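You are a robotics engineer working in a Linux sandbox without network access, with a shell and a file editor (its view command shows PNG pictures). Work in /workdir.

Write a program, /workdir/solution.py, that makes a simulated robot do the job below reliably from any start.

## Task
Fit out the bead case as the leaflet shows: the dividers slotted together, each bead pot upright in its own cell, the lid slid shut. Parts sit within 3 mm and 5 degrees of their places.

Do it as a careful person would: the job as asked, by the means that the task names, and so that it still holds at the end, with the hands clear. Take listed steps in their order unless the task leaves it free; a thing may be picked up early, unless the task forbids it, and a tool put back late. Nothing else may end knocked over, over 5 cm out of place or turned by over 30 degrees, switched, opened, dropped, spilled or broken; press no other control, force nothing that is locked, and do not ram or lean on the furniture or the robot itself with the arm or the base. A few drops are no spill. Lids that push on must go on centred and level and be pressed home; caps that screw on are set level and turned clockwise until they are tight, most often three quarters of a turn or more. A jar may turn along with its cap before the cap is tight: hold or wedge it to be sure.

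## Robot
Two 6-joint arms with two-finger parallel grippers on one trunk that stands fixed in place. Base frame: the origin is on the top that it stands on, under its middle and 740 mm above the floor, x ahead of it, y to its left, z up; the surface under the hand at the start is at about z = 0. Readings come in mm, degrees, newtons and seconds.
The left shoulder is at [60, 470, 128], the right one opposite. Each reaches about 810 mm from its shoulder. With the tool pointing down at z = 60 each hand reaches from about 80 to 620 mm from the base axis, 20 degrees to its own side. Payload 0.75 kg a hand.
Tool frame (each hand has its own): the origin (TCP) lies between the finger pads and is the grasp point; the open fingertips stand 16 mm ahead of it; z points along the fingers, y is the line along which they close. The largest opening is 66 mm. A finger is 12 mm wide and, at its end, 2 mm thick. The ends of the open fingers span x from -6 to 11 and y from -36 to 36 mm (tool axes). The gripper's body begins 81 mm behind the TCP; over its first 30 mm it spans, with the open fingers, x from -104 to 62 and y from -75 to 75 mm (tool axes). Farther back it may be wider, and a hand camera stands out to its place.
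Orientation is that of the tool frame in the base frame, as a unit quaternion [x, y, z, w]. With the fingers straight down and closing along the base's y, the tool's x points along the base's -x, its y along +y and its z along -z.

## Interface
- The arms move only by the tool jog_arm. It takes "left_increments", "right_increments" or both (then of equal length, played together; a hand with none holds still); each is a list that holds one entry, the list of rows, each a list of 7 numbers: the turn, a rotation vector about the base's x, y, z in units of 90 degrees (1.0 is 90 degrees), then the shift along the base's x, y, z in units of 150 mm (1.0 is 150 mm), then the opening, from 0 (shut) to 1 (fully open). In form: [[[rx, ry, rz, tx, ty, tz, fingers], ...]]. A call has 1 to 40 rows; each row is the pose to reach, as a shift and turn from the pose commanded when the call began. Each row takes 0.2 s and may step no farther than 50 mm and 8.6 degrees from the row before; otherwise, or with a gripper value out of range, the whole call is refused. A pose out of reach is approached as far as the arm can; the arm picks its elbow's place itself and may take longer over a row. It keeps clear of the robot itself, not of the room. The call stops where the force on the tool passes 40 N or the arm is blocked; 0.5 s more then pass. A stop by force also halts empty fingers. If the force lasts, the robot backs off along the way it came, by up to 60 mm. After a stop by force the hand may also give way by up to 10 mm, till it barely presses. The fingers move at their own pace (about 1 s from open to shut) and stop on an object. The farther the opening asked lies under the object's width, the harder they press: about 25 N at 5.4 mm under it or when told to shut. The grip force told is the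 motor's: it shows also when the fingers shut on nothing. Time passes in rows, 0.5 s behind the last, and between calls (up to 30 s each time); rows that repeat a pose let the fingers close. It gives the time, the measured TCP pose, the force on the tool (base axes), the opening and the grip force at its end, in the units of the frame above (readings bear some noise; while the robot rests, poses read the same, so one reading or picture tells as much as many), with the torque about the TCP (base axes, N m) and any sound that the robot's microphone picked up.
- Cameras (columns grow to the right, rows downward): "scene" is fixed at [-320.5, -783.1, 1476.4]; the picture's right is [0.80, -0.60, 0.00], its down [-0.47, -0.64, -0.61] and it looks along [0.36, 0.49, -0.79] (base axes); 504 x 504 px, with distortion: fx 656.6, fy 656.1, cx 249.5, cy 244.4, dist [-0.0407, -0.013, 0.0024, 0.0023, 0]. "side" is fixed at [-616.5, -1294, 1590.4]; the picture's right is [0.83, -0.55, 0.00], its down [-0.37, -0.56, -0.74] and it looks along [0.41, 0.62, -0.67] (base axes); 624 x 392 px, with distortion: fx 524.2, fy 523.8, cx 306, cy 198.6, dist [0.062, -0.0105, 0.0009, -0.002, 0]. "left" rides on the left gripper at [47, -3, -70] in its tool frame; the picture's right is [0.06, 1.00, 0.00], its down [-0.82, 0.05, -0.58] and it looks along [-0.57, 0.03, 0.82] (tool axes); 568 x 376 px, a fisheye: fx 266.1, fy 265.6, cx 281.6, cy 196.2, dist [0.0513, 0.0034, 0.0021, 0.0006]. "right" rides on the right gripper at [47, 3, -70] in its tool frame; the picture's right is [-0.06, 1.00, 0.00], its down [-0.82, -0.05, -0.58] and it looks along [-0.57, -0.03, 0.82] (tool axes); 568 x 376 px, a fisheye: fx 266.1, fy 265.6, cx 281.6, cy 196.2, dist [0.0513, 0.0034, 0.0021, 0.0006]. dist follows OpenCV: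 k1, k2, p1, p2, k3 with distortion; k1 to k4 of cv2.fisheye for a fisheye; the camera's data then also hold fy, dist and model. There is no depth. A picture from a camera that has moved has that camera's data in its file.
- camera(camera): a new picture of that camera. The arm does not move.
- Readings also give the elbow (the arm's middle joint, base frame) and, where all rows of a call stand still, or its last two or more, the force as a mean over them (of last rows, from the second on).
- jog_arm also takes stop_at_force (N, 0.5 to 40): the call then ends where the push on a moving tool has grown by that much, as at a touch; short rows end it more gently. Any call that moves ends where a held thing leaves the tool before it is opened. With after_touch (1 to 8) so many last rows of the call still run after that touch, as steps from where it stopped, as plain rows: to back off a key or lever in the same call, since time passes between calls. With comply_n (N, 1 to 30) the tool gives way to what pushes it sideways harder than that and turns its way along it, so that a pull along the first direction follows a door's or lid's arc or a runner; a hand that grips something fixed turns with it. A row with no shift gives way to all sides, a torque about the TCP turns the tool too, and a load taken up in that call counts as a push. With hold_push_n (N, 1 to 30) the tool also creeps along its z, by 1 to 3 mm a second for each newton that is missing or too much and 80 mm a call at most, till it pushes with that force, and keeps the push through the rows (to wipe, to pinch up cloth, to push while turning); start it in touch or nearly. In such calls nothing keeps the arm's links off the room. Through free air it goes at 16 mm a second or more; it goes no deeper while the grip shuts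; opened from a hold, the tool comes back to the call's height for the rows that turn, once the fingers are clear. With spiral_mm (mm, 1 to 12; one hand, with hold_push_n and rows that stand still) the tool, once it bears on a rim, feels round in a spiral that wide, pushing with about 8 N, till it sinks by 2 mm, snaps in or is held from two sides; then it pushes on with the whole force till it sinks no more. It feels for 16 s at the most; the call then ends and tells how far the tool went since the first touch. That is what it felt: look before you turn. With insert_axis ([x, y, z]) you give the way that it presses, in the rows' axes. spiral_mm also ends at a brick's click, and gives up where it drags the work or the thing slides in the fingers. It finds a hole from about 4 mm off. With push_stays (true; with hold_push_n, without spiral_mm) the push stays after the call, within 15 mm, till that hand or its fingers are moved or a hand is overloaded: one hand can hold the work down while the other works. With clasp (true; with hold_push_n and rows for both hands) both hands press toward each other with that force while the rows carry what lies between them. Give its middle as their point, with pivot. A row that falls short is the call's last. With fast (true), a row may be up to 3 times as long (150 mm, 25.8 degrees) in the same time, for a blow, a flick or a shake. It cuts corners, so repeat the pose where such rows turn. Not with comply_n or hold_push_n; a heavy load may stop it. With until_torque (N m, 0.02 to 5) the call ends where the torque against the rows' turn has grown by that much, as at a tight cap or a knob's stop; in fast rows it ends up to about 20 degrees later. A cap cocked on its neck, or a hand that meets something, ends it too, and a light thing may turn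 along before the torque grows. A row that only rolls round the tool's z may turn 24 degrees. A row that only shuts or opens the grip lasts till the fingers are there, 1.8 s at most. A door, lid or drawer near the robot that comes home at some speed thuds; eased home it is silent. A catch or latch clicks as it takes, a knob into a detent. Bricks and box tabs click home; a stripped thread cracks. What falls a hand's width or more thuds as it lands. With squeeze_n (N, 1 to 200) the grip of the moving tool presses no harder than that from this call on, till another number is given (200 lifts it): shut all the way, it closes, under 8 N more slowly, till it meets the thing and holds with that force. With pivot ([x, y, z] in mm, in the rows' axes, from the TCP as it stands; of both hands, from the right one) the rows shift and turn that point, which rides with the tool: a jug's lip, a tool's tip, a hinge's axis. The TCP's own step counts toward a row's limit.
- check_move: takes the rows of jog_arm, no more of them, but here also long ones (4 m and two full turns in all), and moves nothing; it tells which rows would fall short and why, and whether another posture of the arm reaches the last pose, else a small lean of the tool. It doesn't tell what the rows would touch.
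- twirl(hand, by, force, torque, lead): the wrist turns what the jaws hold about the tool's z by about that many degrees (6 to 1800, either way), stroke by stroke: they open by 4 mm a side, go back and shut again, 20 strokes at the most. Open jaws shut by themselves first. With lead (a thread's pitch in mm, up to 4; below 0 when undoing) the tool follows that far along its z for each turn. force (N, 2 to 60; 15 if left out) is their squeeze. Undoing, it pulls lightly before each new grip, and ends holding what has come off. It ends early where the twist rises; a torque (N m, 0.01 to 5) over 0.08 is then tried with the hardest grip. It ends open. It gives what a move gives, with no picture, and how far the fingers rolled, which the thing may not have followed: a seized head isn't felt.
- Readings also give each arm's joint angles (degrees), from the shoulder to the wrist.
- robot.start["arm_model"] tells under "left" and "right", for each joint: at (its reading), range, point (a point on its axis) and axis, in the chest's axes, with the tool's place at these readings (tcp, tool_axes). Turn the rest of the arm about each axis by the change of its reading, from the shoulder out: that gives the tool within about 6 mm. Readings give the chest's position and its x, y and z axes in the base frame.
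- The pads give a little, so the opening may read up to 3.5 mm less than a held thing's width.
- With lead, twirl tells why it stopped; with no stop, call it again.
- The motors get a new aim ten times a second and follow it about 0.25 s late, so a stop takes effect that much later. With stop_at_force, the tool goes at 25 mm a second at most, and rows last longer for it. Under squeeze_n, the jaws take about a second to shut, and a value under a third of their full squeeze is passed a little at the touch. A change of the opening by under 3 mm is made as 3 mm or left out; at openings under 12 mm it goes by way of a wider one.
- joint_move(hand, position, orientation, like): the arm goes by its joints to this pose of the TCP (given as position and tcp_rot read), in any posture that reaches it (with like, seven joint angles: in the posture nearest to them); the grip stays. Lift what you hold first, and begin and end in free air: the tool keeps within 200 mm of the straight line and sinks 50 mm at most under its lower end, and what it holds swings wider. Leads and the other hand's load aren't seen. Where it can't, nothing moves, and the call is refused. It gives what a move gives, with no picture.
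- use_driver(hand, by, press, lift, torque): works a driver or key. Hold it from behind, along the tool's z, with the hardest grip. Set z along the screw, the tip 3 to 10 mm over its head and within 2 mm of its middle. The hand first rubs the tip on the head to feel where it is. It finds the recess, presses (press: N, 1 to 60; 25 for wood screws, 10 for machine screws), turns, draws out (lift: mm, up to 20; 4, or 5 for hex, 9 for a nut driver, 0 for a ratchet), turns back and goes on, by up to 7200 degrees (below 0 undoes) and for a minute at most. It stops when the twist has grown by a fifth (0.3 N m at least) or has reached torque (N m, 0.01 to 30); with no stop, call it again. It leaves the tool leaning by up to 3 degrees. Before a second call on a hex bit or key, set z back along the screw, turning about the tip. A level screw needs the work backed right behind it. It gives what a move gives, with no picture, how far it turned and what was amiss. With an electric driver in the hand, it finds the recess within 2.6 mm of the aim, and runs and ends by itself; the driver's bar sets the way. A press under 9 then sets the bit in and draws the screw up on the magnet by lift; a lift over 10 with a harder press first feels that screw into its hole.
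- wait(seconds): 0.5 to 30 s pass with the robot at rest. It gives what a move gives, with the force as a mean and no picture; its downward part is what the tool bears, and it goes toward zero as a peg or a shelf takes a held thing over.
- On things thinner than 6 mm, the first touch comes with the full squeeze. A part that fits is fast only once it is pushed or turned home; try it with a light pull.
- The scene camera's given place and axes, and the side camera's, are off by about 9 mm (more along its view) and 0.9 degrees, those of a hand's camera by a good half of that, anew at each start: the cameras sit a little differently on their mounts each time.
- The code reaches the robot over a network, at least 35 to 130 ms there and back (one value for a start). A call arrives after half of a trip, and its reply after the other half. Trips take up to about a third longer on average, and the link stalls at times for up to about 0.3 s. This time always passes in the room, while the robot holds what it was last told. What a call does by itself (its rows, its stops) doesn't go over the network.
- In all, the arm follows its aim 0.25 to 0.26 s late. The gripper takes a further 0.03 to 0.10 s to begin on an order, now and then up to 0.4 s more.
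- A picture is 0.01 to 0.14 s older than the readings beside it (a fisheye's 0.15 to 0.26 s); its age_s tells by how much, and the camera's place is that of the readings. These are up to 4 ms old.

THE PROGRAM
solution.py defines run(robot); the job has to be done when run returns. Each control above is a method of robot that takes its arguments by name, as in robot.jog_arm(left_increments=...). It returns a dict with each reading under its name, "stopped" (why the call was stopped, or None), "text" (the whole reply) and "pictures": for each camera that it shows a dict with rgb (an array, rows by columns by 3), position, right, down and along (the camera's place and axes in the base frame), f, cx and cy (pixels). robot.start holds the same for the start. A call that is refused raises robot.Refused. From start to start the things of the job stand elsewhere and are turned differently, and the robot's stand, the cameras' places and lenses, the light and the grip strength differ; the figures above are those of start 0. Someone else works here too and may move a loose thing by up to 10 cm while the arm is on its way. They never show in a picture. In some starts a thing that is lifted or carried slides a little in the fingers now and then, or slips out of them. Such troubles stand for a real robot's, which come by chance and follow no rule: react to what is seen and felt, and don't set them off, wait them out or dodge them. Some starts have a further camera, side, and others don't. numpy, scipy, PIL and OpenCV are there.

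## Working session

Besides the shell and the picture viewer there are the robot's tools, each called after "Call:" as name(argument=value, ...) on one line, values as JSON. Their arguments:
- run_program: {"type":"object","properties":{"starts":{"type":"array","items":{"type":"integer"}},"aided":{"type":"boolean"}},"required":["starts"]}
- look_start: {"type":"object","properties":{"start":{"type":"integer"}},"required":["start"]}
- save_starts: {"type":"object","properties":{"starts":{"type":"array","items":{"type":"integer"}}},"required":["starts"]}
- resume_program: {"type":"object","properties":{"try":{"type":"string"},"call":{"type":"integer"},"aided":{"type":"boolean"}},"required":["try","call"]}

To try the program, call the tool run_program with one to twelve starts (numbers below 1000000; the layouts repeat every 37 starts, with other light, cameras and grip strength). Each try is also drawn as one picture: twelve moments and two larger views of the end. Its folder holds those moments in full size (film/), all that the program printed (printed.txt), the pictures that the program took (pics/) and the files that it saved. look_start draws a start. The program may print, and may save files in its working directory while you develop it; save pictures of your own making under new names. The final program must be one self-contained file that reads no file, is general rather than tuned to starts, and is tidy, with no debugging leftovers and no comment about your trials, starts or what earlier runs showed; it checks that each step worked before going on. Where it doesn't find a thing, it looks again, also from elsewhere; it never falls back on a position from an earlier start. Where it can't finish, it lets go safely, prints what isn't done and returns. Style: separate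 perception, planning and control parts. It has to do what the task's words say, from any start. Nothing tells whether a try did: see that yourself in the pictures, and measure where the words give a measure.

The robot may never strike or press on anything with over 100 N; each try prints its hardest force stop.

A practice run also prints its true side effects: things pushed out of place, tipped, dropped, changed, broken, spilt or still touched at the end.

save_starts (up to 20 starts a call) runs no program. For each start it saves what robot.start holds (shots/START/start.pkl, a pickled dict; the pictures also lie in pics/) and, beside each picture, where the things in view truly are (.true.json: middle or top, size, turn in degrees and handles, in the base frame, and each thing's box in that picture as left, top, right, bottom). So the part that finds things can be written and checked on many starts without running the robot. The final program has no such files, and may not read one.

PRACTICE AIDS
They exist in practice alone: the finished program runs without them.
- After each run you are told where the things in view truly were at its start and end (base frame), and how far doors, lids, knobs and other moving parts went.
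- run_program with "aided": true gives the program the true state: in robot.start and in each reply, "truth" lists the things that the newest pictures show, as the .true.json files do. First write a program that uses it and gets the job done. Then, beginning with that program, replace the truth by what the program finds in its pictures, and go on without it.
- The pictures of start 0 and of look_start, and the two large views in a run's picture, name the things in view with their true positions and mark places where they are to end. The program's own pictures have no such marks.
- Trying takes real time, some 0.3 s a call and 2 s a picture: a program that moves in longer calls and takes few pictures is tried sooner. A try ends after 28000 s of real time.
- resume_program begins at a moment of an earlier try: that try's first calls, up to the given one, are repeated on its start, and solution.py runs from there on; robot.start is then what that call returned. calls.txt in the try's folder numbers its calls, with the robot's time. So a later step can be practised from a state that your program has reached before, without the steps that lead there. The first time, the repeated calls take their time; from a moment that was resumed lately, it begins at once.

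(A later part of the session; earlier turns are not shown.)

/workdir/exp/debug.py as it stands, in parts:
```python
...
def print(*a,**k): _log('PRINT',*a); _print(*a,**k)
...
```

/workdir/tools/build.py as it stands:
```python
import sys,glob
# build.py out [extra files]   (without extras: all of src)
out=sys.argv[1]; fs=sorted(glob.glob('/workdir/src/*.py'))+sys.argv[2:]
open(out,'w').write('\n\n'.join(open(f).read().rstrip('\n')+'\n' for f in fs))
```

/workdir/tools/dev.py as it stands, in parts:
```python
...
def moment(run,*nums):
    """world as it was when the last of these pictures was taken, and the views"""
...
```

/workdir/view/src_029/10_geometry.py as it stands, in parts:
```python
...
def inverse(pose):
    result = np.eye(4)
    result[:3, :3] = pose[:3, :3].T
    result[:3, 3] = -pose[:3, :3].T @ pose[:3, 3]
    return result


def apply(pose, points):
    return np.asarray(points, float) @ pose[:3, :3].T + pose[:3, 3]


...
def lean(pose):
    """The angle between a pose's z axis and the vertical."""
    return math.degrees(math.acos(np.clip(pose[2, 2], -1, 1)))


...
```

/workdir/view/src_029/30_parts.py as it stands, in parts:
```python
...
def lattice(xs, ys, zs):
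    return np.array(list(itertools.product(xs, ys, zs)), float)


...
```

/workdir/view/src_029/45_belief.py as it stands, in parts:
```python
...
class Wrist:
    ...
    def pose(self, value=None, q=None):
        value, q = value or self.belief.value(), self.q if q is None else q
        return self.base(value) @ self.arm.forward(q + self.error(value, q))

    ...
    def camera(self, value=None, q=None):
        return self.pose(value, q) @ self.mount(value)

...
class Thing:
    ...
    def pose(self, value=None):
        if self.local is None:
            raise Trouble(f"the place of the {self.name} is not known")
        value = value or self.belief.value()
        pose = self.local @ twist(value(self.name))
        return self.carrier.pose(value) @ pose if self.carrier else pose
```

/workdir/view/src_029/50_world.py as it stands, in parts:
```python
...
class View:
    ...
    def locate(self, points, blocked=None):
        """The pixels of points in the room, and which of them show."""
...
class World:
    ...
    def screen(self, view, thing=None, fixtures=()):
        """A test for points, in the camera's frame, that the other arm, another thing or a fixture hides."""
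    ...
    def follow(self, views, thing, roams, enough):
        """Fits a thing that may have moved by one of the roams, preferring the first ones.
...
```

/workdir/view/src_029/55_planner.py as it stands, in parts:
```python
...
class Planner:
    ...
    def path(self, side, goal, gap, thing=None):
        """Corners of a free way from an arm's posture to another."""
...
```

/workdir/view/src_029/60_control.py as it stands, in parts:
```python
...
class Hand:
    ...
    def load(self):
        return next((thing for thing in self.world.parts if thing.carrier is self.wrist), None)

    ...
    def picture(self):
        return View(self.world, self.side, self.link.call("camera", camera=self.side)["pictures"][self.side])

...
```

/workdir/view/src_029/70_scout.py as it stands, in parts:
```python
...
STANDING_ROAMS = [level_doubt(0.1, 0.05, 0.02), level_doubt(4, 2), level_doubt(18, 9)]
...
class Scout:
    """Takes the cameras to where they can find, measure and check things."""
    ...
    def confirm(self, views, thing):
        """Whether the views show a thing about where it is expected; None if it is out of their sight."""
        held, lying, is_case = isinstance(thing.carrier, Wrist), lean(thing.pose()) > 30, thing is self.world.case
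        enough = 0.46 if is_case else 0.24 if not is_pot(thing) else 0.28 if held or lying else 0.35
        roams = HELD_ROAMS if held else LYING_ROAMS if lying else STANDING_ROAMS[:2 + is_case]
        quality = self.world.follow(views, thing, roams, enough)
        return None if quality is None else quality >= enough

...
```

View /workdir/runs/030_start250/film.png

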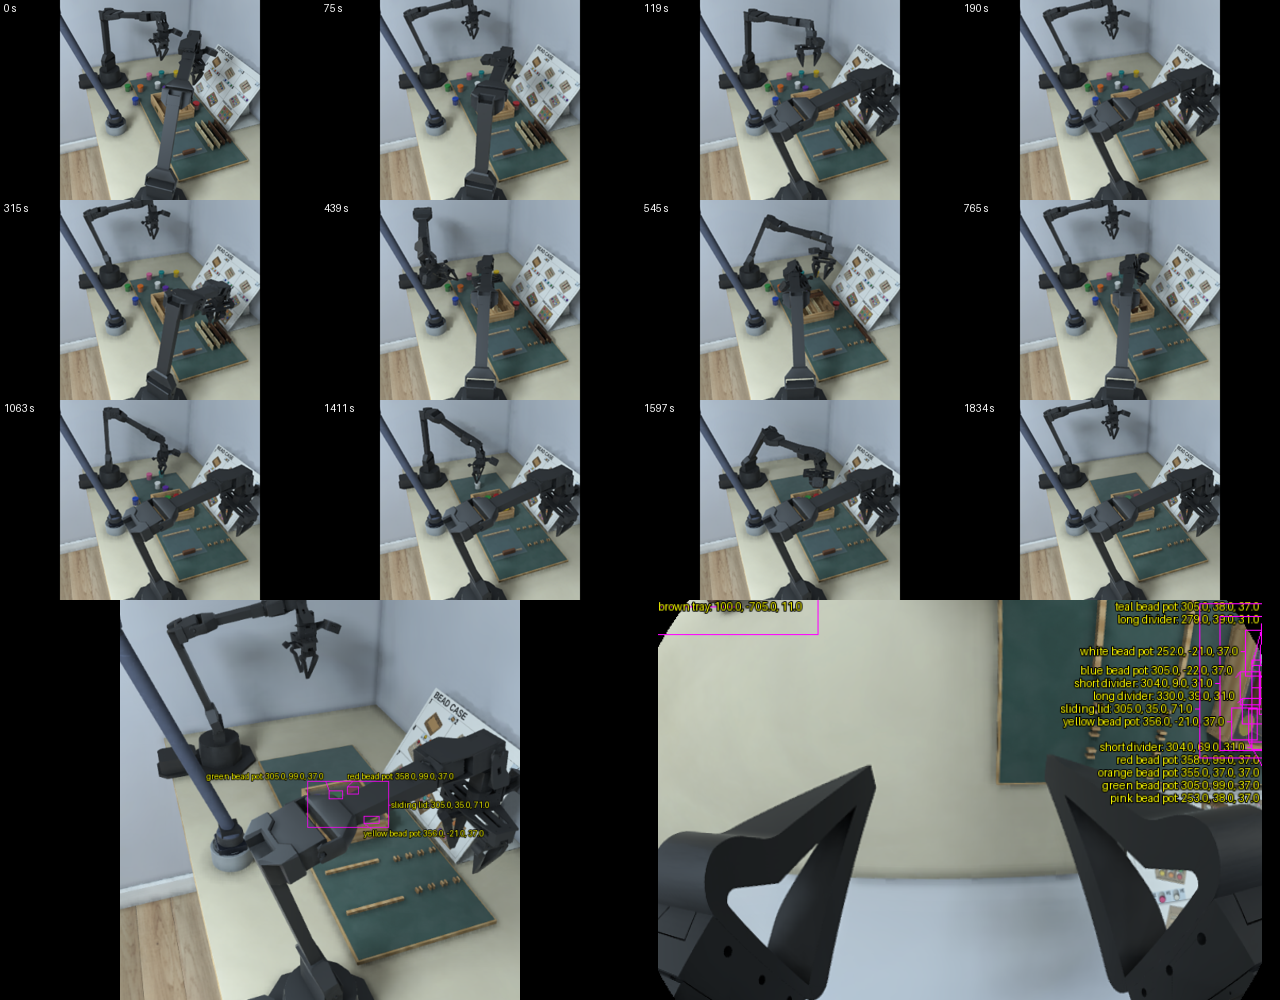

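```bash
cd /workdir && cat > tools/t_end.py <<'EOF'
"""Offsets from the reported true end places. Each line: start, 2 long, 2 short, 9 pots, lid as x,y."""
import sys, numpy as np
for line in open(sys.argv[1]):
    if not line.strip(): continue
    s,*r=line.split(); p=np.array([[float(v) for v in t.split(',')] for t in r])
    L,S,P,lid=p[:2],p[2:4],p[4:13],p[13]
    c=p[:4].mean(0)
    L=L[np.argsort(-L[:,0])]-c-[[26,0],[-26,0]]; S=S[np.argsort(-S[:,1])]-c-[[0,30],[0,-30]]
    P=P-c-[[x,y] for x in (52,0,-52) for y in (60,0,-60)]
    n=lambda a: np.linalg.norm(a,axis=-1)
    print(s,'centre',c,'div %.1f'%max(n(L).max(),n(S).max()),'pots max %.1f (no %d) median %.1f'%(n(P).max(),n(P).argmax(),np.median(n(P))),'mean',P.mean(0).round(1),'lid %.1f'%n(lid-c-[0,-4]))
EOF
cat > view/end030.txt <<'EOF'
224 279,-12 331,-12 305,18 305,-42 357,47 356,-12 357,-73 306,47 305,-13 304,-73 254,47 253,-12 252,-72 305,-16
230 331,-9 279,-9 305,21 305,-39 357,50 357,-9 357,-68 305,50 306,-8 305,-70 253,50 255,-11 254,-70 306,-13
233 331,-11 279,-11 305,19 305,-40 357,50 358,-11 358,-71 306,48 307,-12 306,-71 254,49 254,-12 255,-72 306,-15
238 279,91 331,91 305,121 306,61 358,151 359,92 358,31 306,150 306,91 306,31 254,150 254,90 255,31 306,87
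239 331,89 279,89 305,119 305,59 356,148 356,89 357,28 305,149 305,89 305,28 253,150 253,89 252,29 305,85
241 330,40 278,40 305,10 305,70 357,99 358,39 356,-20 305,99 306,39 305,-21 252,101 254,40 253,-20 305,36
246 280,-9 332,-9 305,-39 306,21 358,51 359,-9 359,-70 306,50 307,-9 306,-69 255,51 254,-10 254,-69 306,-13
248 278,-11 330,-11 304,19 304,-41 358,50 357,-10 357,-71 305,47 306,-11 306,-71 254,49 254,-12 255,-72 305,-15
250 279,39 330,39 304,69 304,9 358,99 355,37 356,-21 305,99 305,38 305,-22 253,99 253,38 252,-21 305,35
251 332,-8 280,-8 306,22 306,-38 358,52 359,-9 358,-69 307,51 306,-8 305,-68 255,51 254,-8 253,-68 306,-12
252 279,-10 331,-9 305,-39 305,21 358,51 358,-9 357,-70 306,49 306,-10 306,-69 251,51 254,-9 254,-71 306,-13
253 330,-12 278,-12 304,18 304,-42 357,49 357,-12 356,-72 305,48 305,-12 305,-72 252,49 253,-12 253,-73 305,-16
EOF
python3 tools/t_end.py view/end030.txt
rm -f view/a.png; python3 - <<'EOF'
import glob,cv2,numpy as np
ims=[]
for d in sorted(glob.glob('/workdir/runs/030_start*')):
    f=sorted(glob.glob(d+'/pics/*.png'))[-1]
    im=cv2.resize(cv2.imread(f),(426,282),interpolation=cv2.INTER_AREA); cv2.putText(im,d[-3:]+' '+f.split('/')[-1],(5,15),0,0.5,(0,255,255),1); ims.append(im)
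cv2.imwrite('/workdir/view/a.png',np.vstack([np.hstack(ims[i:i+3]) for i in range(0,12,3)]))
EOF
```

```text
224 centre [305. -12.] div 0.0 pots max 1.4 (no 3) median 1.0 mean [-0.1 -0.7] lid 0.0
230 centre [305.  -9.] div 0.0 pots max 2.8 (no 7) median 1.0 mean [ 0.4 -0.6] lid 1.0
233 centre [305.   -10.75] div 0.8 pots max 2.4 (no 4) median 1.0 mean [ 1.1 -0.6] lid 1.0
238 centre [305.25  91.  ] div 0.8 pots max 2.0 (no 1) median 1.2 mean [ 1.  -0.2] lid 0.8
239 centre [305.  89.] div 0.0 pots max 1.4 (no 0) median 1.0 mean [-0.3 -0.2] lid 0.0
241 centre [304.5  40. ] div 0.5 pots max 1.8 (no 1) median 1.1 mean [ 0.6 -0.4] lid 0.5
246 centre [305.75  -9.  ] div 0.8 pots max 1.6 (no 2) median 1.0 mean [ 0.7 -0.3] lid 0.2
248 centre [304. -11.] div 0.0 pots max 3.2 (no 8) median 2.0 mean [ 1.8 -0.2] lid 1.0
250 centre [304.25  39.  ] div 0.8 pots max 2.4 (no 1) median 1.2 mean [ 0.4 -0.6] lid 0.8
251 centre [306.  -8.] div 0.0 pots max 1.4 (no 1) median 1.0 mean [ 0.1 -0.4] lid 0.0
252 centre [305.    -9.25] div 0.8 pots max 2.0 (no 3) median 1.0 mean [ 0.6 -0.4] lid 1.0
253 centre [304. -12.] div 0.0 pots max 1.4 (no 0) median 1.0 mean [0.8 0.1] lid 1.0
```

View /workdir/view/a.png

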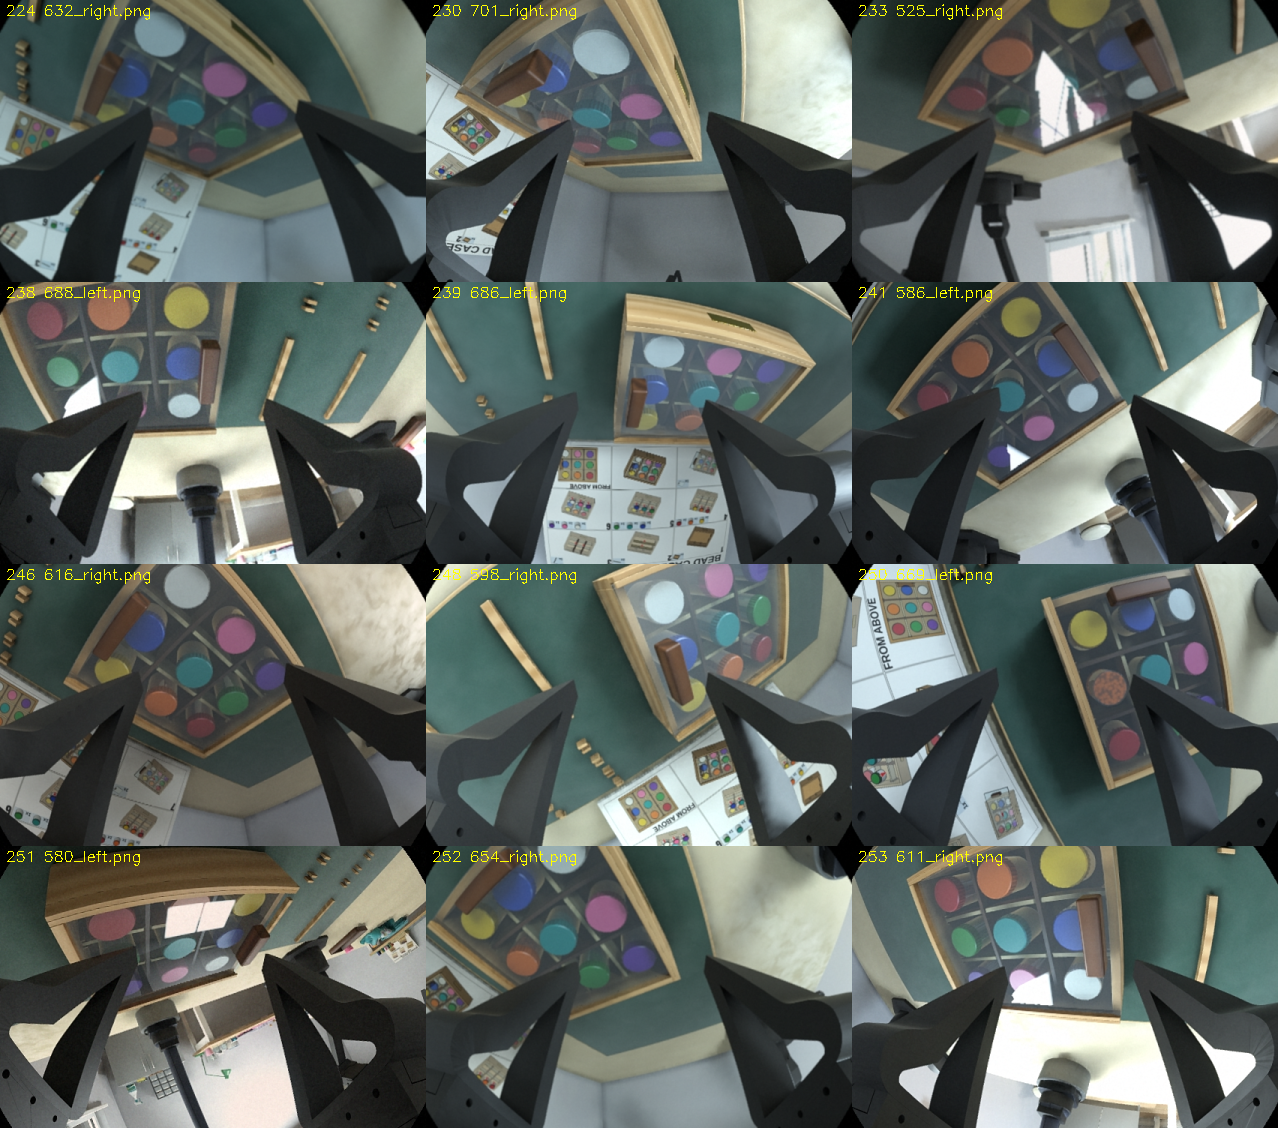

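```bash
cd /workdir && ls runs/030_start250/pics | tr '\n' ' ' | sed 's/[0-9]*_[a-z]*.json //g' | cut -c1-4000; echo; head -5 runs/030_start250/calls.txt; rm -f view/a.png; python3 - <<'EOF'
import cv2
im=cv2.imread('/workdir/runs/030_start250/pics/669_left.png')
cv2.imwrite('/workdir/view/a.png',cv2.resize(im[0:320,230:540],None,fx=3,fy=3,interpolation=cv2.INTER_CUBIC))
EOF
```

```text
000_left.png 000_right.png 000_scene.png 000_side.png 008_right.png 012_right.png 014_right.png 018_right.png 021_right.png 023_right.png 026_right.png 029_right.png 031_right.png 035_left.png 038_left.png 041_left.png 044_left.png 048_left.png 051_left.png 053_left.png 056_left.png 060_right.png 064_right.png 067_right.png 070_left.png 073_left.png 075_left.png 078_left.png 083_right.png 085_right.png 088_right.png 091_right.png 099_left.png 100_left.png 101_right.png 104_left.png 105_right.png 111_left.png 112_right.png 116_left.png 117_right.png 121_left.png 122_right.png 124_left.png 125_right.png 127_left.png 128_right.png 130_left.png 131_right.png 134_left.png 135_right.png 139_right.png 141_right.png 151_left.png 152_left.png 153_right.png 155_left.png 156_right.png 162_left.png 163_right.png 165_left.png 166_right.png 172_left.png 173_right.png 178_left.png 179_right.png 181_left.png 182_right.png 184_left.png 185_right.png 189_left.png 190_right.png 193_right.png 198_right.png 205_left.png 206_left.png 207_right.png 210_left.png 211_right.png 217_left.png 218_right.png 220_left.png 221_right.png 224_left.png 225_right.png 230_left.png 231_right.png 235_left.png 236_right.png 238_left.png 239_right.png 242_left.png 243_right.png 246_right.png 252_right.png 258_left.png 259_left.png 260_right.png 263_left.png 264_right.png 270_left.png 271_right.png 277_left.png 278_right.png 284_left.png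 285_right.png 288_left.png 289_right.png 291_left.png 292_right.png 294_left.png 295_right.png 298_left.png 299_right.png 302_left.png 306_right.png 308_right.png 313_right.png 315_right.png 325_right.png 328_left.png 330_left.png 339_left.png 342_left.png 344_left.png 347_left.png 349_left.png 352_left.png 354_left.png 356_left.png 363_left.png 365_left.png 374_left.png 376_left.png 378_left.png 384_left.png 386_left.png 396_left.png 399_left.png 402_left.png 407_left.png 409_left.png 418_left.png 420_left.png 422_left.png 432_left.png 435_left.png 437_left.png 440_left.png 442_left.png 447_left.png 449_left.png 458_left.png 460_left.png 464_left.png 470_left.png 472_left.png 485_left.png 488_left.png 490_left.png 496_left.png 498_left.png 508_left.png 510_left.png 515_left.png 520_left.png 522_left.png 532_left.png 534_left.png 537_left.png 542_left.png 544_left.png 552_left.png 554_left.png 556_left.png 559_left.png 561_left.png 565_left.png 570_right.png 574_left.png 578_left.png 581_left.png 583_left.png 586_left.png 591_left.png 593_left.png 601_left.png 603_left.png 605_left.png 608_right.png 611_right.png 617_left.png 618_left.png 619_right.png 624_left.png 625_right.png 628_left.png 629_right.png 631_left.png 633_left.png 638_left.png 639_right.png 644_left.png 645_right.png 647_left.png 648_right.png 650_left.png 651_right.png 653_left.png 654_right.png 656_left.png 657_right.png 659_left.png 660_right.png 665_left.png 666_right.png 669_left.png 

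1 1.0 s joint_move
2 4.5 s jog_arm
3 5.4 s joint_move
4 10.6 s jog_arm
5 15.5 s jog_arm
```

View /workdir/view/a.png

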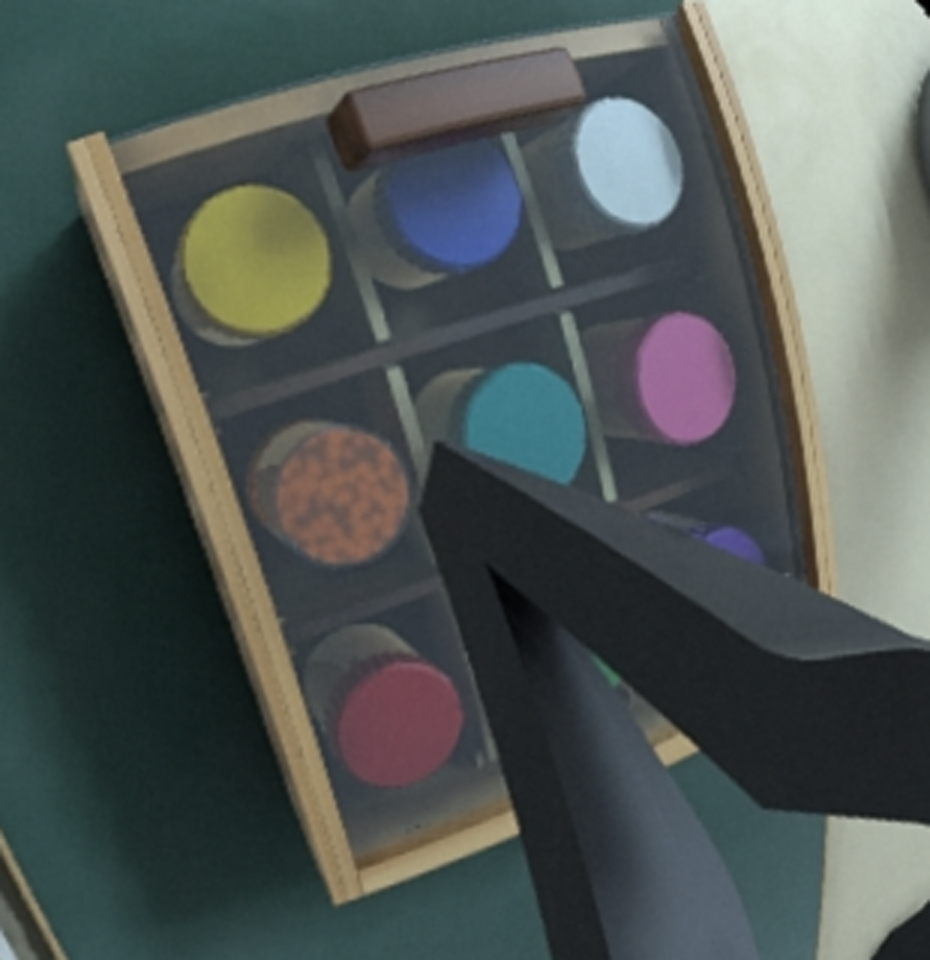

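```bash
cd /workdir && cat > tools/sheet.py <<'EOF'
import sys,glob,cv2,numpy as np,os
d=sys.argv[1]; ims=[]
for n in sys.argv[2:]:
    f=glob.glob(f'{d}/pics/{int(n):03d}_*.png')[0]
    im=cv2.resize(cv2.imread(f),(426,282),interpolation=cv2.INTER_AREA); cv2.putText(im,f.split('/')[-1],(5,15),0,0.5,(0,255,255),1); ims.append(im)
while len(ims)%3: ims.append(ims[0]*0)
if os.path.exists('/workdir/view/a.png'): os.remove('/workdir/view/a.png')
cv2.imwrite('/workdir/view/a.png',np.vstack([np.hstack(ims[i:i+3]) for i in range(0,len(ims),3)]))
EOF
python3 tools/sheet.py runs/030_start250 328 330 339 342 344 347 349 352 354 356 363 365
```

```text
(no output)
```

View /workdir/view/a.png

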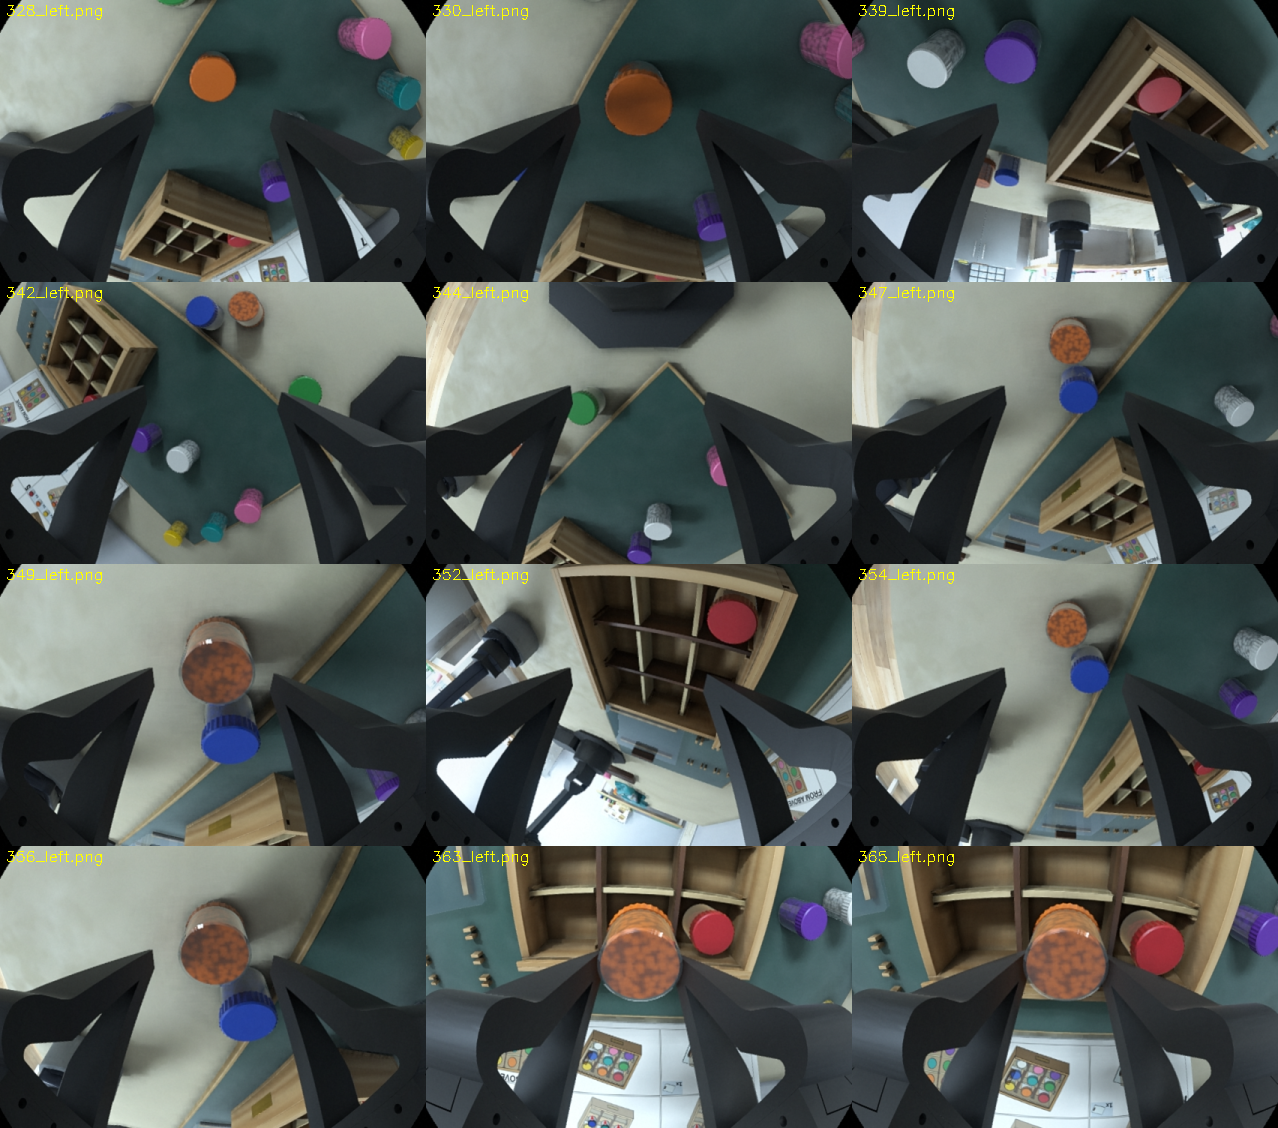

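```bash
cd /workdir && cat exp/debug.py; cat tools/dev.py; cat tools/t_acc.py; cat tools/mk.sh; ls runs | tail -70 | tr '\n' ' '
```

```text
import pickle as _pk, time as _tm, os as _os, traceback as _tb
RESUME=None
STOP=None
_F=open('trace.txt','w') if __name__!='x' else None
class _S: calls=0; quiet=0; last=None; t0=_tm.time(); canv={}; truth={}; pic=0
def _log(*a):
    if a==('   -',): return
    _F.write('%3d t%4.0f c%3.0f  '%(_S.calls,_S.last['time'] if _S.last else 0,_tm.process_time())+' '.join(str(x) for x in a)+'\n'); _F.flush()
_print=print
def print(*a,**k): _log('PRINT',*a); _print(*a,**k)
def _r(v,n=1): return '['+' '.join('%.*f'%(n,x) for x in np.ravel(v))+']'
class Rec:
    def __init__(s,robot): s._r=robot; s.start=robot.start; s.Refused=robot.Refused; s.log=[('start',None,robot.start)]; _S.last=robot.start if 'time' in robot.start else None
    def __getattr__(s,n):
        def f(**k):
            _S.calls+=1
            r=getattr(s._r,n)(**k)
            if 'left_position' in r: _S.last=r
            if r.get('stopped'): _log('STOPPED',r['stopped'])
            if n!='camera':
                for key in r:
                    if 'sound' in key or 'hear' in key or 'microphone' in key: _log('SOUND',key,r[key])
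            if n=='camera': _S.pic=_S.calls; _S.truth=r.get('truth') or []
            s.log.append((n,k,{a:b for a,b in r.items() if a!='pictures'})); return r
        return f
def _canvas(rgb,sc=2):
    im=rgb[:,:,::-1].astype(np.float32)/255
    im=(np.clip(im/np.percentile(im,95),0,1)**0.8*255).astype(np.uint8)
    return np.ascontiguousarray(cv2.resize(im,None,fx=sc,fy=sc,interpolation=cv2.INTER_CUBIC))
def _rel(w,t):
    p=inverse(w.case.pose())@t.pose()
    if t is w.case: return _r(untwist(inverse(w.board.pose())@t.pose())[2:]) if w.board.local is not None else ''
    return _r(p[:3,3])+(' ax'+_r(np.degrees(p[:3,2][:2])) if is_pot(t) else ' rot'+_r(untwist(turn(z=-90*round(heading(p)/90))@p)[:3]))
def _true(w,t):
    tr=_S.truth or []; c=[x for x in tr if 'bead case' in x['name'] and x['centre'][2]<80]
    if c and t is w.case: return 'TRUE'+_r(c[0]['centre'],0)+' yaw%d'%(c[0]['yaw']+90)
    if not c or t is w.board: return ''
    C=shift(*c[0]['centre'])@turn(z=c[0]['yaw']+90)@shift(z=-29); p=apply(inverse(w.case.pose()),t.pose()[:3,3])
    o=[x for x in tr if t.name.split()[0] in x['name'].split() and 'board' not in x['name']]
    if not o: return ''
    x=min(o,key=lambda x:np.linalg.norm(apply(inverse(C),x['centre'])-p)); return 'TRUE'+_r(apply(inverse(C),x['centre'])-(0,0,11*(t is w.lid)),0)+' yaw%d tilt%d'%(x['yaw']-c[0]['yaw'],x['tilt'])
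_follow=World.follow
def _draw(w,view,thing):
    if not hasattr(view,'im'): view.im=_canvas(view.data['rgb'])
    tr=Trace(view.picture,thing.shape,inverse(view.camera())@thing.pose(),w.screen(view,thing))
    for u in ((tr.pixels+.5)*2-.5).round().astype(int): view.im[max(u[1],0):u[1]+2,max(u[0],0):u[0]+1]=(0,255,255) if thing is w.case else (255,0,255)
    cv2.imwrite('v%03d.jpg'%getattr(view,'num',0),view.im,[1,88])
_picture=Hand.picture
def picture(h):
    v=_picture(h); v.num=_S.pic; w=h.world; car={id(w.case):'case',**{id(x):k for k,x in w.wrists.items()}}
    _S.moments[v.num]=dict(side=v.side,mean=w.belief.mean.copy(),cov=w.belief.cov.astype(np.float32),gains=dict(w.gains),things=[(t.local,car.get(id(t.carrier))) for t in (w.case,w.board,*w.parts)],wr={k:(x.q,x.gap) for k,x in w.wrists.items()},truth=_S.truth,data={**v.data,'rgb':cv2.imencode('.png',v.data['rgb'])[1]})
    _pk.dump(_S.moments.pop(v.num),open('m%03d.pkl'%v.num,'wb')); return v
_S.moments={}
Hand.picture=picture
_see=World.see; _S.qs=[]
def see(w,view,thing,*a):
    f=_see(w,view,thing,*a); _S.qs.append(view.side[0]+('%.2f'%f.quality if f else '-')); return f
World.see=see
def follow(w,views,thing,*a):
    _S.qs=[]; p0=thing.pose(); q=_follow(w,views,thing,*a)
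    if thing is not w.case or q is None or q<.65 or apart(p0,thing.pose())[0]>.5: _log('  see',thing.name,'%.2f'%q if q is not None else None,','.join(_S.qs),_rel(w,thing),_true(w,thing))
    for v in views: _draw(w,v,thing)
    return q
World.follow=follow
_adopt=World.adopt
def adopt(w,thing,guesses,views,*a,**k):
    _S.quiet+=1
    try: q=_adopt(w,thing,guesses,views,*a,**k)
    finally: _S.quiet-=1
    _log('  adopt',thing.name,'%.2f'%q,len(guesses),_rel(w,thing) if thing.local is not None else None); return q
World.adopt=adopt
def _wrap(cls,name,after=None,before=None):
    f=getattr(cls,name)
    def g(s,*a,**k):
        if before: _log(before(s,*a,**k))
        r=f(s,*a,**k)
        if after: _log(after(s,r,*a,**k))
        return r
    setattr(cls,name,g)
_wrap(Hand,'slide',lambda h,r,p,*a,**k:' slide %s to%s miss%s gap%.1f F%s'%(h.side[0],_r(p[:3,3],0),_r(h.miss(p)),h.wrist.gap,_r(_S.last[h.side+'_ft_force'],0)))
_wrap(Hand,'travel',lambda h,r,q,*a,**k:' travel %s at%s q%s gap%.1f'%(h.side[0],_r(h.wrist.pose()[:3,3],0),_r(h.wrist.q,0),h.wrist.gap))
_wrap(Drive,'set_fingers',lambda d,r,o:' fingers %.0f -> %.1f'%(o,d.wrist.gap))
_wrap(Planner,'route',lambda p,m,t,*a:'ROUTE %s %s grip%s take(c%.2f gap%d room%.1f) to%s lean%.0f leave(c%.2f gap%d room%.1f)'%(t.name,m.side,_r(m.grip.pose[:3,2],2),m.take.cost,m.take.gap,m.take.room,_r(m.pose[:3,3],0),lean(m.pose),m.leave.cost,m.leave.gap,m.leave.room))
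_wrap(Hand,'slide',lambda h,r,*a,**k:'   nose%s'%_r(apply(inverse(h.world.case.pose())@h.load.pose(),[(79,92,0),(-79,92,0)])-[(79,-96,48),(-79,-96,48)]) if h.load is h.world.lid else '   -')
_wrap(World,'cap_evidence',lambda w,r,*a:'  cap %.1f'%r)
def _state(job):
    w=job.world; every=[w.case,w.board,*w.parts]; car={id(w.case):'case',**{id(x):h for h,x in w.wrists.items()}}
    return dict(mean=w.belief.mean,cov=w.belief.cov,gains=w.gains,things=[(t.local,car.get(id(t.carrier)),t.last_seen) for t in every],
      stands=[(p,s.solid) for p,s in job.planner.stands.values()],wr={h:(x.q,x.gap) for h,x in w.wrists.items()},blank={h:(v.data,v.gap) for h,v in job.scout.blank.items()},
      drives={h:{k:v for k,v in x.drive.__dict__.items() if k not in('link','wrist','arm')} for h,x in job.hands.items()},start={k:v for k,v in job._start.items() if k!='pictures'},calls=_S.calls)
def _restore(job,d):
    w=job.world; w.belief.mean,w.belief.cov,w.gains=d['mean'].copy(),d['cov'].copy(),d['gains']; car={'case':w.case,None:None,**w.wrists}
    for t,(l,c,s) in zip([w.case,w.board,*w.parts],d['things']): t.local,t.carrier,t.last_seen=l,car[c],s
    job.planner.stands={t:(p,Solid(s)) for t,(p,s) in zip(w.parts,d['stands'])}; job.planner.explored=True
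    for h in SIDES:
        w.wrists[h].q,w.wrists[h].gap=d['wr'][h][0],d['blank'][h][1]; job.scout.blank[h]=View(w,h,d['blank'][h][0]); w.wrists[h].gap=d['wr'][h][1]; job.hands[h].drive.__dict__.update(d['drives'][h])
    _S.calls=d['calls']
_fit=Job.fit
class _Stop(BaseException): pass
def fit(job,thing,*a,**k):
    if not job.seated(thing):
        _log('=== FIT',thing.name); _pk.dump(_state(job),open('state_%03d.pkl'%_S.calls,'wb'))
        if STOP and thing.name.startswith(STOP): raise _Stop
    try: return _fit(job,thing,*a,**k)
    except Exception as e:
        if not isinstance(e,Trouble): _log(_tb.format_exc()); _print(_tb.format_exc()[-900:])
        raise
Job.fit=fit
def run(robot):
    robot=Rec(robot)
    try:
        if RESUME:
            d=_pk.load(open(RESUME,'rb')); robot.start=d['start']; job=Job(robot); _restore(job,d); job.prepare=lambda:None
        else: job=Job(robot)
        job._start=robot.start; job.run()
    except _Stop: pass
    except Exception: _log(_tb.format_exc()); _print(_tb.format_exc()[-900:])
    finally: _pk.dump(robot.log,open('log.pkl','wb')); _print('real %.0f cpu %.0f calls %d'%(_tm.time()-_S.t0,_tm.process_time(),_S.calls))
import glob,pickle,sys,time
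for _f in sorted(glob.glob('/workdir/src/*.py')): exec(compile(open(_f).read(),_f,'exec'))
np.set_printoptions(precision=2,suppress=True,linewidth=180)
class _L: pass
def qof(arm,st,side):
    return arm.joints(st)
def load(run):
    log=pickle.load(open(run+'/log.pkl','rb')); out=[]; last=None; start=log[0][2]
    if 'arm_model' not in start: start=pickle.load(open('/workdir/shots/0/start.pkl','rb'))
    arms={h:Arm(h,start) for h in('left','right')}
    for k,(kind,a,r) in enumerate(log):
        if 'right_position' in r: last=r
        for c,p in r.get('pictures',{}).items():
            if c in arms: out.append(dict(data=p,side=c,call=k,tag=a.get('tag','') if isinstance(a,dict) else str(a),truth=r.get('truth'),q={h:qof(arms[h],last,h) for h in arms},gap={h:last[h+'_finger_gap'] for h in arms}))
    return start,arms,out
def canvas(rgb,sc=2):
    im=rgb[:,:,::-1].astype(np.float32)/255
    im=(np.clip(im/np.percentile(im,90),0,1)**0.75*255).astype(np.uint8)
    return cv2.resize(im,None,fx=sc,fy=sc,interpolation=cv2.INTER_CUBIC)
def dots(im,px,col=(0,255,255),sc=2):
    for u in ((px+.5)*sc-.5).round().astype(int):
        if 0<=u[0]<im.shape[1] and 0<=u[1]<im.shape[0]: im[u[1]:u[1]+1+(sc>3),u[0]:u[0]+1+(sc>3)]=col
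def label(im,t,y=18): cv2.putText(im,t,(5,y),0,0.55,(0,255,255),1)
def sheet(ims,cols,out):
    h=max(i.shape[0] for i in ims);w=max(i.shape[1] for i in ims)
    M=np.zeros(((len(ims)+cols-1)//cols*h,cols*w,3),np.uint8)
    for k,i in enumerate(ims): M[(k//cols)*h:(k//cols)*h+i.shape[0],(k%cols)*w:(k%cols)*w+i.shape[1]]=i
    cv2.imwrite(out,M)
NOBLOCK=lambda p:np.zeros(len(p),bool)
def cams(name):
    d=pickle.load(open('/workdir/view/cams_%s.pkl'%name,'rb'))
    for v in d['views']: v['pic']=Picture(v['data'],v['gains']); v['pic'].mask_fingers(v['tool'],v['gap'])
    return d['views'],d['base']
def ortho(v,o,ex,ey,nx,ny,step,grid=10):
    P=np.array(o,float)+np.arange(nx)[None,:,None]*step*np.array(ex)+np.arange(ny)[:,None,None]*step*np.array(ey)
    px=v['pic'].project(apply(inverse(v['cam']),P)).astype(np.float32); im=cv2.remap(canvas(v['data']['rgb'],1),px,None,cv2.INTER_CUBIC)
    a=np.dot(o,ex); b=np.dot(o,ey); sx=np.sum(ex) if np.abs(ex).max()==1 else 1; sy=np.sum(ey) if np.abs(ey).max()==1 else 1
    for g in np.arange(np.ceil(a/grid)*grid,a+nx*step,grid):
        X=int(round((g-a)/step)); im[::6,X:X+1]=(255,255,0); cv2.putText(im,'%g'%(g*sx),(X+2,12),0,.35,(0,255,255),1)
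    for g in np.arange(np.ceil(b/grid)*grid,b+ny*step,grid):
        Y=int(round((g-b)/step)); im[Y:Y+1,::6]=(255,255,0); cv2.putText(im,'%g'%(g*sy),(2,Y-2),0,.35,(0,255,255),1)
    return im
import json
def truth0(s):
    tr={}
    for f in glob.glob(f'/workdir/shots/{s}/pics/*.true.json'):
        for t in json.load(open(f))['things']: tr[t['name'] if 'divider' not in t['name'] else t['name']+str(t['centre'][0])]=t
    cy=[t['centre'][1]+{'woo':0,'sli':245,'lon':245,'sho':245}[n[:3]] for n,t in tr.items() if n[:3] in('woo','sli','lon','sho')][0]
    return cy,tr
def world(s):
    start,arms,ps=load('/workdir/runs/012_start%s'%s); w=World(arms); d=pickle.load(open('/workdir/view/world_%s.pkl'%s,'rb')); V=[]
    w.belief.mean,w.belief.cov,w.gains,w.case.local,w.board.local=d['mean'],d['cov'],d['gains'],d['case'],d['board']
    for p in ps:
        for h in SIDES: w.wrists[h].note(p['q'][h],p['gap'][h])
        v=View(w,p['side'],p['data']); v.tag=p['tag']; v.truth=p['truth']
        if p['call']: V.append(v)
    return start,w,V
def survey(name):
    d=pickle.load(open('/workdir/view/survey_%s.pkl'%name,'rb')); w=World({h:Arm(h,d['start']) for h in SIDES}); V=[]
    w.belief.mean,w.belief.cov,w.gains,w.case.local,w.board.local=d['mean'].copy(),d['cov'].copy(),d['gains'],d['case'],d['board']
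    for v in d['views']:
        a,b=w.wrists[v['side']],w.wrists[w.other(v['side'])]; a.q,a.gap,b.q,b.gap=v['q'],v['gap'],v['oq'],v['og']; V.append(View(w,v['side'],v['data']))
    for h in SIDES: w.wrists[h].q,w.wrists[h].gap=d['wr'][h]
    return w,V,d['region']
def moment(run,*nums):
    """world as it was when the last of these pictures was taken, and the views"""
    w=World({h:Arm(h,_start0()) for h in SIDES}); V=[]
    for n in nums:
        d=pickle.load(open(run+'/m%03d.pkl'%n,'rb')); w.belief.mean,w.belief.cov,w.gains=d['mean'],d['cov'].astype(float)+1e-6*np.eye(len(d['mean'])),d['gains']; car={'case':w.case,None:None,**w.wrists}
        for t,(l,c) in zip([w.case,w.board,*w.parts],d['things']): t.local,t.carrier=l,car[c]
        for h in SIDES: w.wrists[h].q,w.wrists[h].gap=d['wr'][h]
        v=View(w,d['side'],{**d['data'],'rgb':cv2.imdecode(d['data']['rgb'],1)}); v.truth=d['truth']; V.append(v)
    return w,V

@functools.cache
def _start0(): return pickle.load(open('/workdir/shots/0/start.pkl','rb'))
import pickle,sys,glob,re,numpy as np
np.set_printoptions(precision=2,suppress=True,linewidth=170)
names='red orange yellow green teal blue purple pink white'.split(); cells=np.array([(x,y) for x in(52,0,-52) for y in(60,0,-60)])
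E=[];T=[];S=[]
for run in sorted(sum((glob.glob('runs/%s*'%a) for a in sys.argv[1:]),[])):
    if 'Done.' not in open(run+'/printed.txt').read(): continue
    est={}
    for l in open(run+'/trace.txt'):
        m=re.search(r'see (\w+) pot (\S+) \S+ \[(\S+) (\S+) (\S+)\] ax',l)
        if m: est[m.group(1)]=(float(m.group(3)),float(m.group(4)))
    log=pickle.load(open(run+'/log.pkl','rb')); lid=max(int(l.split()[0]) for l in open(run+'/trace.txt') if 'FIT lid' in l); rel={n:[] for n in names}
    for k,(n,a,r) in enumerate(log):
        tr=r.get('truth') or []
        if k>=lid-2 and n=='camera':
            c=[x for x in tr if 'bead case' in x['name'] and x['centre'][2]<80]; d=[x['centre'][:2] for x in tr if 'divider' in x['name']]
            if c and len(d)==4:
                ctr=(np.array(c[0]['centre'][:2])+np.sum(d,0))/5
                for x in tr:
                    if 'pot' in x['name']: rel[x['name'].split()[0]].append(np.array(x['centre'][:2])-ctr)
    if not all(rel.values()): print(run,'missing',[n for n in names if not rel[n]]); continue
    t=np.array([np.mean(rel[n],0) for n in names])-cells; e=np.array([est[n] for n in names])-cells; T.append(t); S.append(e); E.append(e-t)
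    d=np.linalg.norm(t,axis=1); k=d.argmax()
    if d[k]>1.9: print(run[5:],names[k],'true',t[k],'%.1f'%d[k],'est',e[k])
E,T,S=map(np.array,(E,T,S)); print(len(E),'est-true mean',E.mean((0,1)),'sd',E.std((0,1))); print('per pot\n',E.mean(0).T); print('true mean',T.mean((0,1)),'sd',T.std((0,1)),'\n',T.mean(0).T); print('true dist pct',np.percentile(np.linalg.norm(T,axis=2),[50,90,99,100]),'est',np.percentile(np.linalg.norm(S,axis=2),[50,90,99,100]))
#!/bin/bash
# mk.sh [STOP name|-] [RESUME state file]
cd /workdir; python3 tools/build.py solution.py exp/debug.py $EXTRA
[ -n "$1" ] && [ "$1" != "-" ] && sed -i "s|^STOP=None|STOP='$1'|" solution.py
[ -n "$2" ] && sed -i "s|^RESUME=None|RESUME='$2'|" solution.py
python3 -m py_compile solution.py && wc -l solution.py
025_start81 025_start84 025_start85 025_start86 025_start89 025_start91 025_start93 025_start94 025_start95 025_start96 026_start100 026_start102 026_start103 026_start104 026_start105 026_start106 026_start109 026_start110 026_start85 026_start91 026_start93 026_start98 027_start111 027_start112 027_start116 027_start118 027_start121 027_start123 027_start127 027_start129 027_start133 027_start138 027_start143 027_start145 028_start150 028_start151 028_start152 028_start154 028_start156 028_start161 028_start162 028_start163 028_start168 028_start169 028_start171 028_start173 029_start185 029_start186 029_start188 029_start190 029_start192 029_start194 029_start195 029_start198 029_start203 029_start207 029_start212 029_start218 030_start224 030_start230 030_start233 030_start238 030_start239 030_start241 030_start246 030_start248 030_start250 030_start251 030_start252 030_start253 
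```

```bash
cd /workdir && export OMP_NUM_THREADS=1 && cat > tools/t_tilt.py <<'EOF'
import pickle,sys,glob,numpy as np
for run in sorted(sum((glob.glob('runs/%s*'%a) for a in sys.argv[1:]),[])):
    log=pickle.load(open(run+'/log.pkl','rb')); last={}; ups={}
    for k,(n,a,r) in enumerate(log):
        for x in r.get('truth') or []:
            if 'pot' in x['name']:
                last[x['name'].split()[0]]=x['tilt']
                if x['tilt']>150 and n=='camera': ups.setdefault(x['name'].split()[0],[]).append(k)
    bad={k:v for k,v in last.items() if v>2}
    if bad or ups: print(run,'Done.' in open(run+'/printed.txt').read(),'end tilts',bad,'upside',{k:(v[0],v[-1],len(v)) for k,v in ups.items()})
print(x)
EOF
python3 tools/t_tilt.py 025 026 027 028 029
```

```text
runs/025_start91 False end tilts {'green': 90} upside {}
runs/025_start93 False end tilts {'teal': 90} upside {}
runs/027_start111 False end tilts {'yellow': 90, 'teal': 90, 'pink': 90} upside {}
runs/027_start118 False end tilts {'blue': 90} upside {}
runs/027_start121 False end tilts {'orange': 90, 'pink': 90} upside {}
runs/027_start129 True end tilts {'pink': 180} upside {'pink': (508, 776, 84)}
runs/027_start138 False end tilts {'purple': 90} upside {}
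runs/027_start143 False end tilts {'purple': 90, 'white': 90} upside {}
runs/027_start145 False end tilts {'pink': 180, 'white': 90} upside {'orange': (318, 337, 8), 'pink': (510, 538, 13)}
runs/028_start151 False end tilts {'blue': 90} upside {}
runs/028_start161 False end tilts {'green': 90, 'blue': 90} upside {}
{'name': 'sliding lid', 'centre': [306.0, -15.0, 71.0], 'size': [184.0, 159.0, 22.0], 'yaw': -90.0, 'tilt': 0, 'foot_top_z': [60.0, 82.0]}
```

```bash
cd /workdir && export OMP_NUM_THREADS=1 && cat > tools/t_faces.py <<'EOF'
"""Collects rectified end faces of pots with the true side. Uses the belief as it was at the next picture."""
import sys; sys.path.insert(0,'/workdir/tools')
from dev import *
import os,re
out=[]
G=np.arange(-16,16.1,0.5)
for run in sys.argv[2:]:
    nums=sorted(int(f[-7:-4]) for f in glob.glob(run+'/m???.pkl'))
    seen={}
    for l in open(run+'/trace.txt'):
        m=re.match(r'\s*(\d+) .* see (\w+ pot) (\d\.\d+) ',l)
        if m and float(m.group(3))>0.27: seen.setdefault(int(m.group(1)),set()).add(m.group(2))
    for n in nums:
        if n not in seen: continue
        w,(v,)=moment(run,n)
        if w.case.local is not None: w.follow([v],w.case,STANDING_ROAMS,0.46)
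        sc=Scout(w,None,None)
        for pot in w.pots:
            if pot.name not in seen[n] or pot.local is None: continue
            if not sc.confirm([v],pot): continue
            tr=[x for x in v.truth if x['name'].split()[0]==pot.name.split()[0] and 'pot' in x['name']]
            if not tr: continue
            eye=apply(inverse(pot.pose()),v.camera()[:3,3]); end=np.sign(eye[2])
            if abs(eye[2])<25: continue
            pts=lattice(G,G,[end*19.6]); px,ok=v.locate(apply(pot.pose(),pts),w.screen(v,pot))
            c=np.ceil(px.max(0)+8).astype(int); a=np.floor(px.min(0)-8).astype(int).clip(0)
            ln=lean(pot.pose()); wrong=abs(ln-tr[0]['tilt'])>120
            out.append(dict(run=run[5:],n=n,name=pot.name,eye=eye,cap=(end>0)!=wrong,wrong=wrong,lean=ln,tilt=tr[0]['tilt'],held=isinstance(pot.carrier,Wrist),incase=pot.carrier is w.case,
               px=(px-a).astype(np.float32).reshape(len(G),len(G),2),ok=ok.reshape(len(G),len(G)),rgb=v.picture.rgb[a[1]:c[1],a[0]:c[0]].copy()))
    print(run,len(out),flush=True)
pickle.dump(out,open(sys.argv[1],'wb'))
EOF
(timeout 560 python3 tools/t_faces.py view/faces_a.pkl runs/027_* runs/028_start15* > view/fa.txt 2>&1 &
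timeout 560 python3 tools/t_faces.py view/faces_b.pkl runs/029_* runs/028_start16* runs/028_start17* > view/fb.txt 2>&1; wait); tail -3 view/fa.txt view/fb.txt
```

```text
tail: option used in invalid context -- 3
```

```bash
cd /workdir && tail -n 2 view/fa.txt; tail -n 2 view/fb.txt; ls -la view/faces_*
```

```text
runs/027_start133 667
runs/027_start138 772
runs/028_start161 765
runs/028_start162 825ls: cannot access 'view/faces_*': No such file or directory
```

```bash
cd /workdir && export OMP_NUM_THREADS=1 && (python3 tools/t_faces.py view/faces_a.pkl runs/027_start1{45,29,11,12,18,21,38,43} runs/028_start15{0,2,4,6} > view/fa.txt 2>&1 &
python3 tools/t_faces.py view/faces_b.pkl runs/029_* runs/028_start16{8,9} > view/fb.txt 2>&1; wait); tail -n 1 view/fa.txt; tail -n 1 view/fb.txt
```

```text
Still running in the background as job /tmp/bash_jobs.1000/2663de435856 (pid 12429).
```

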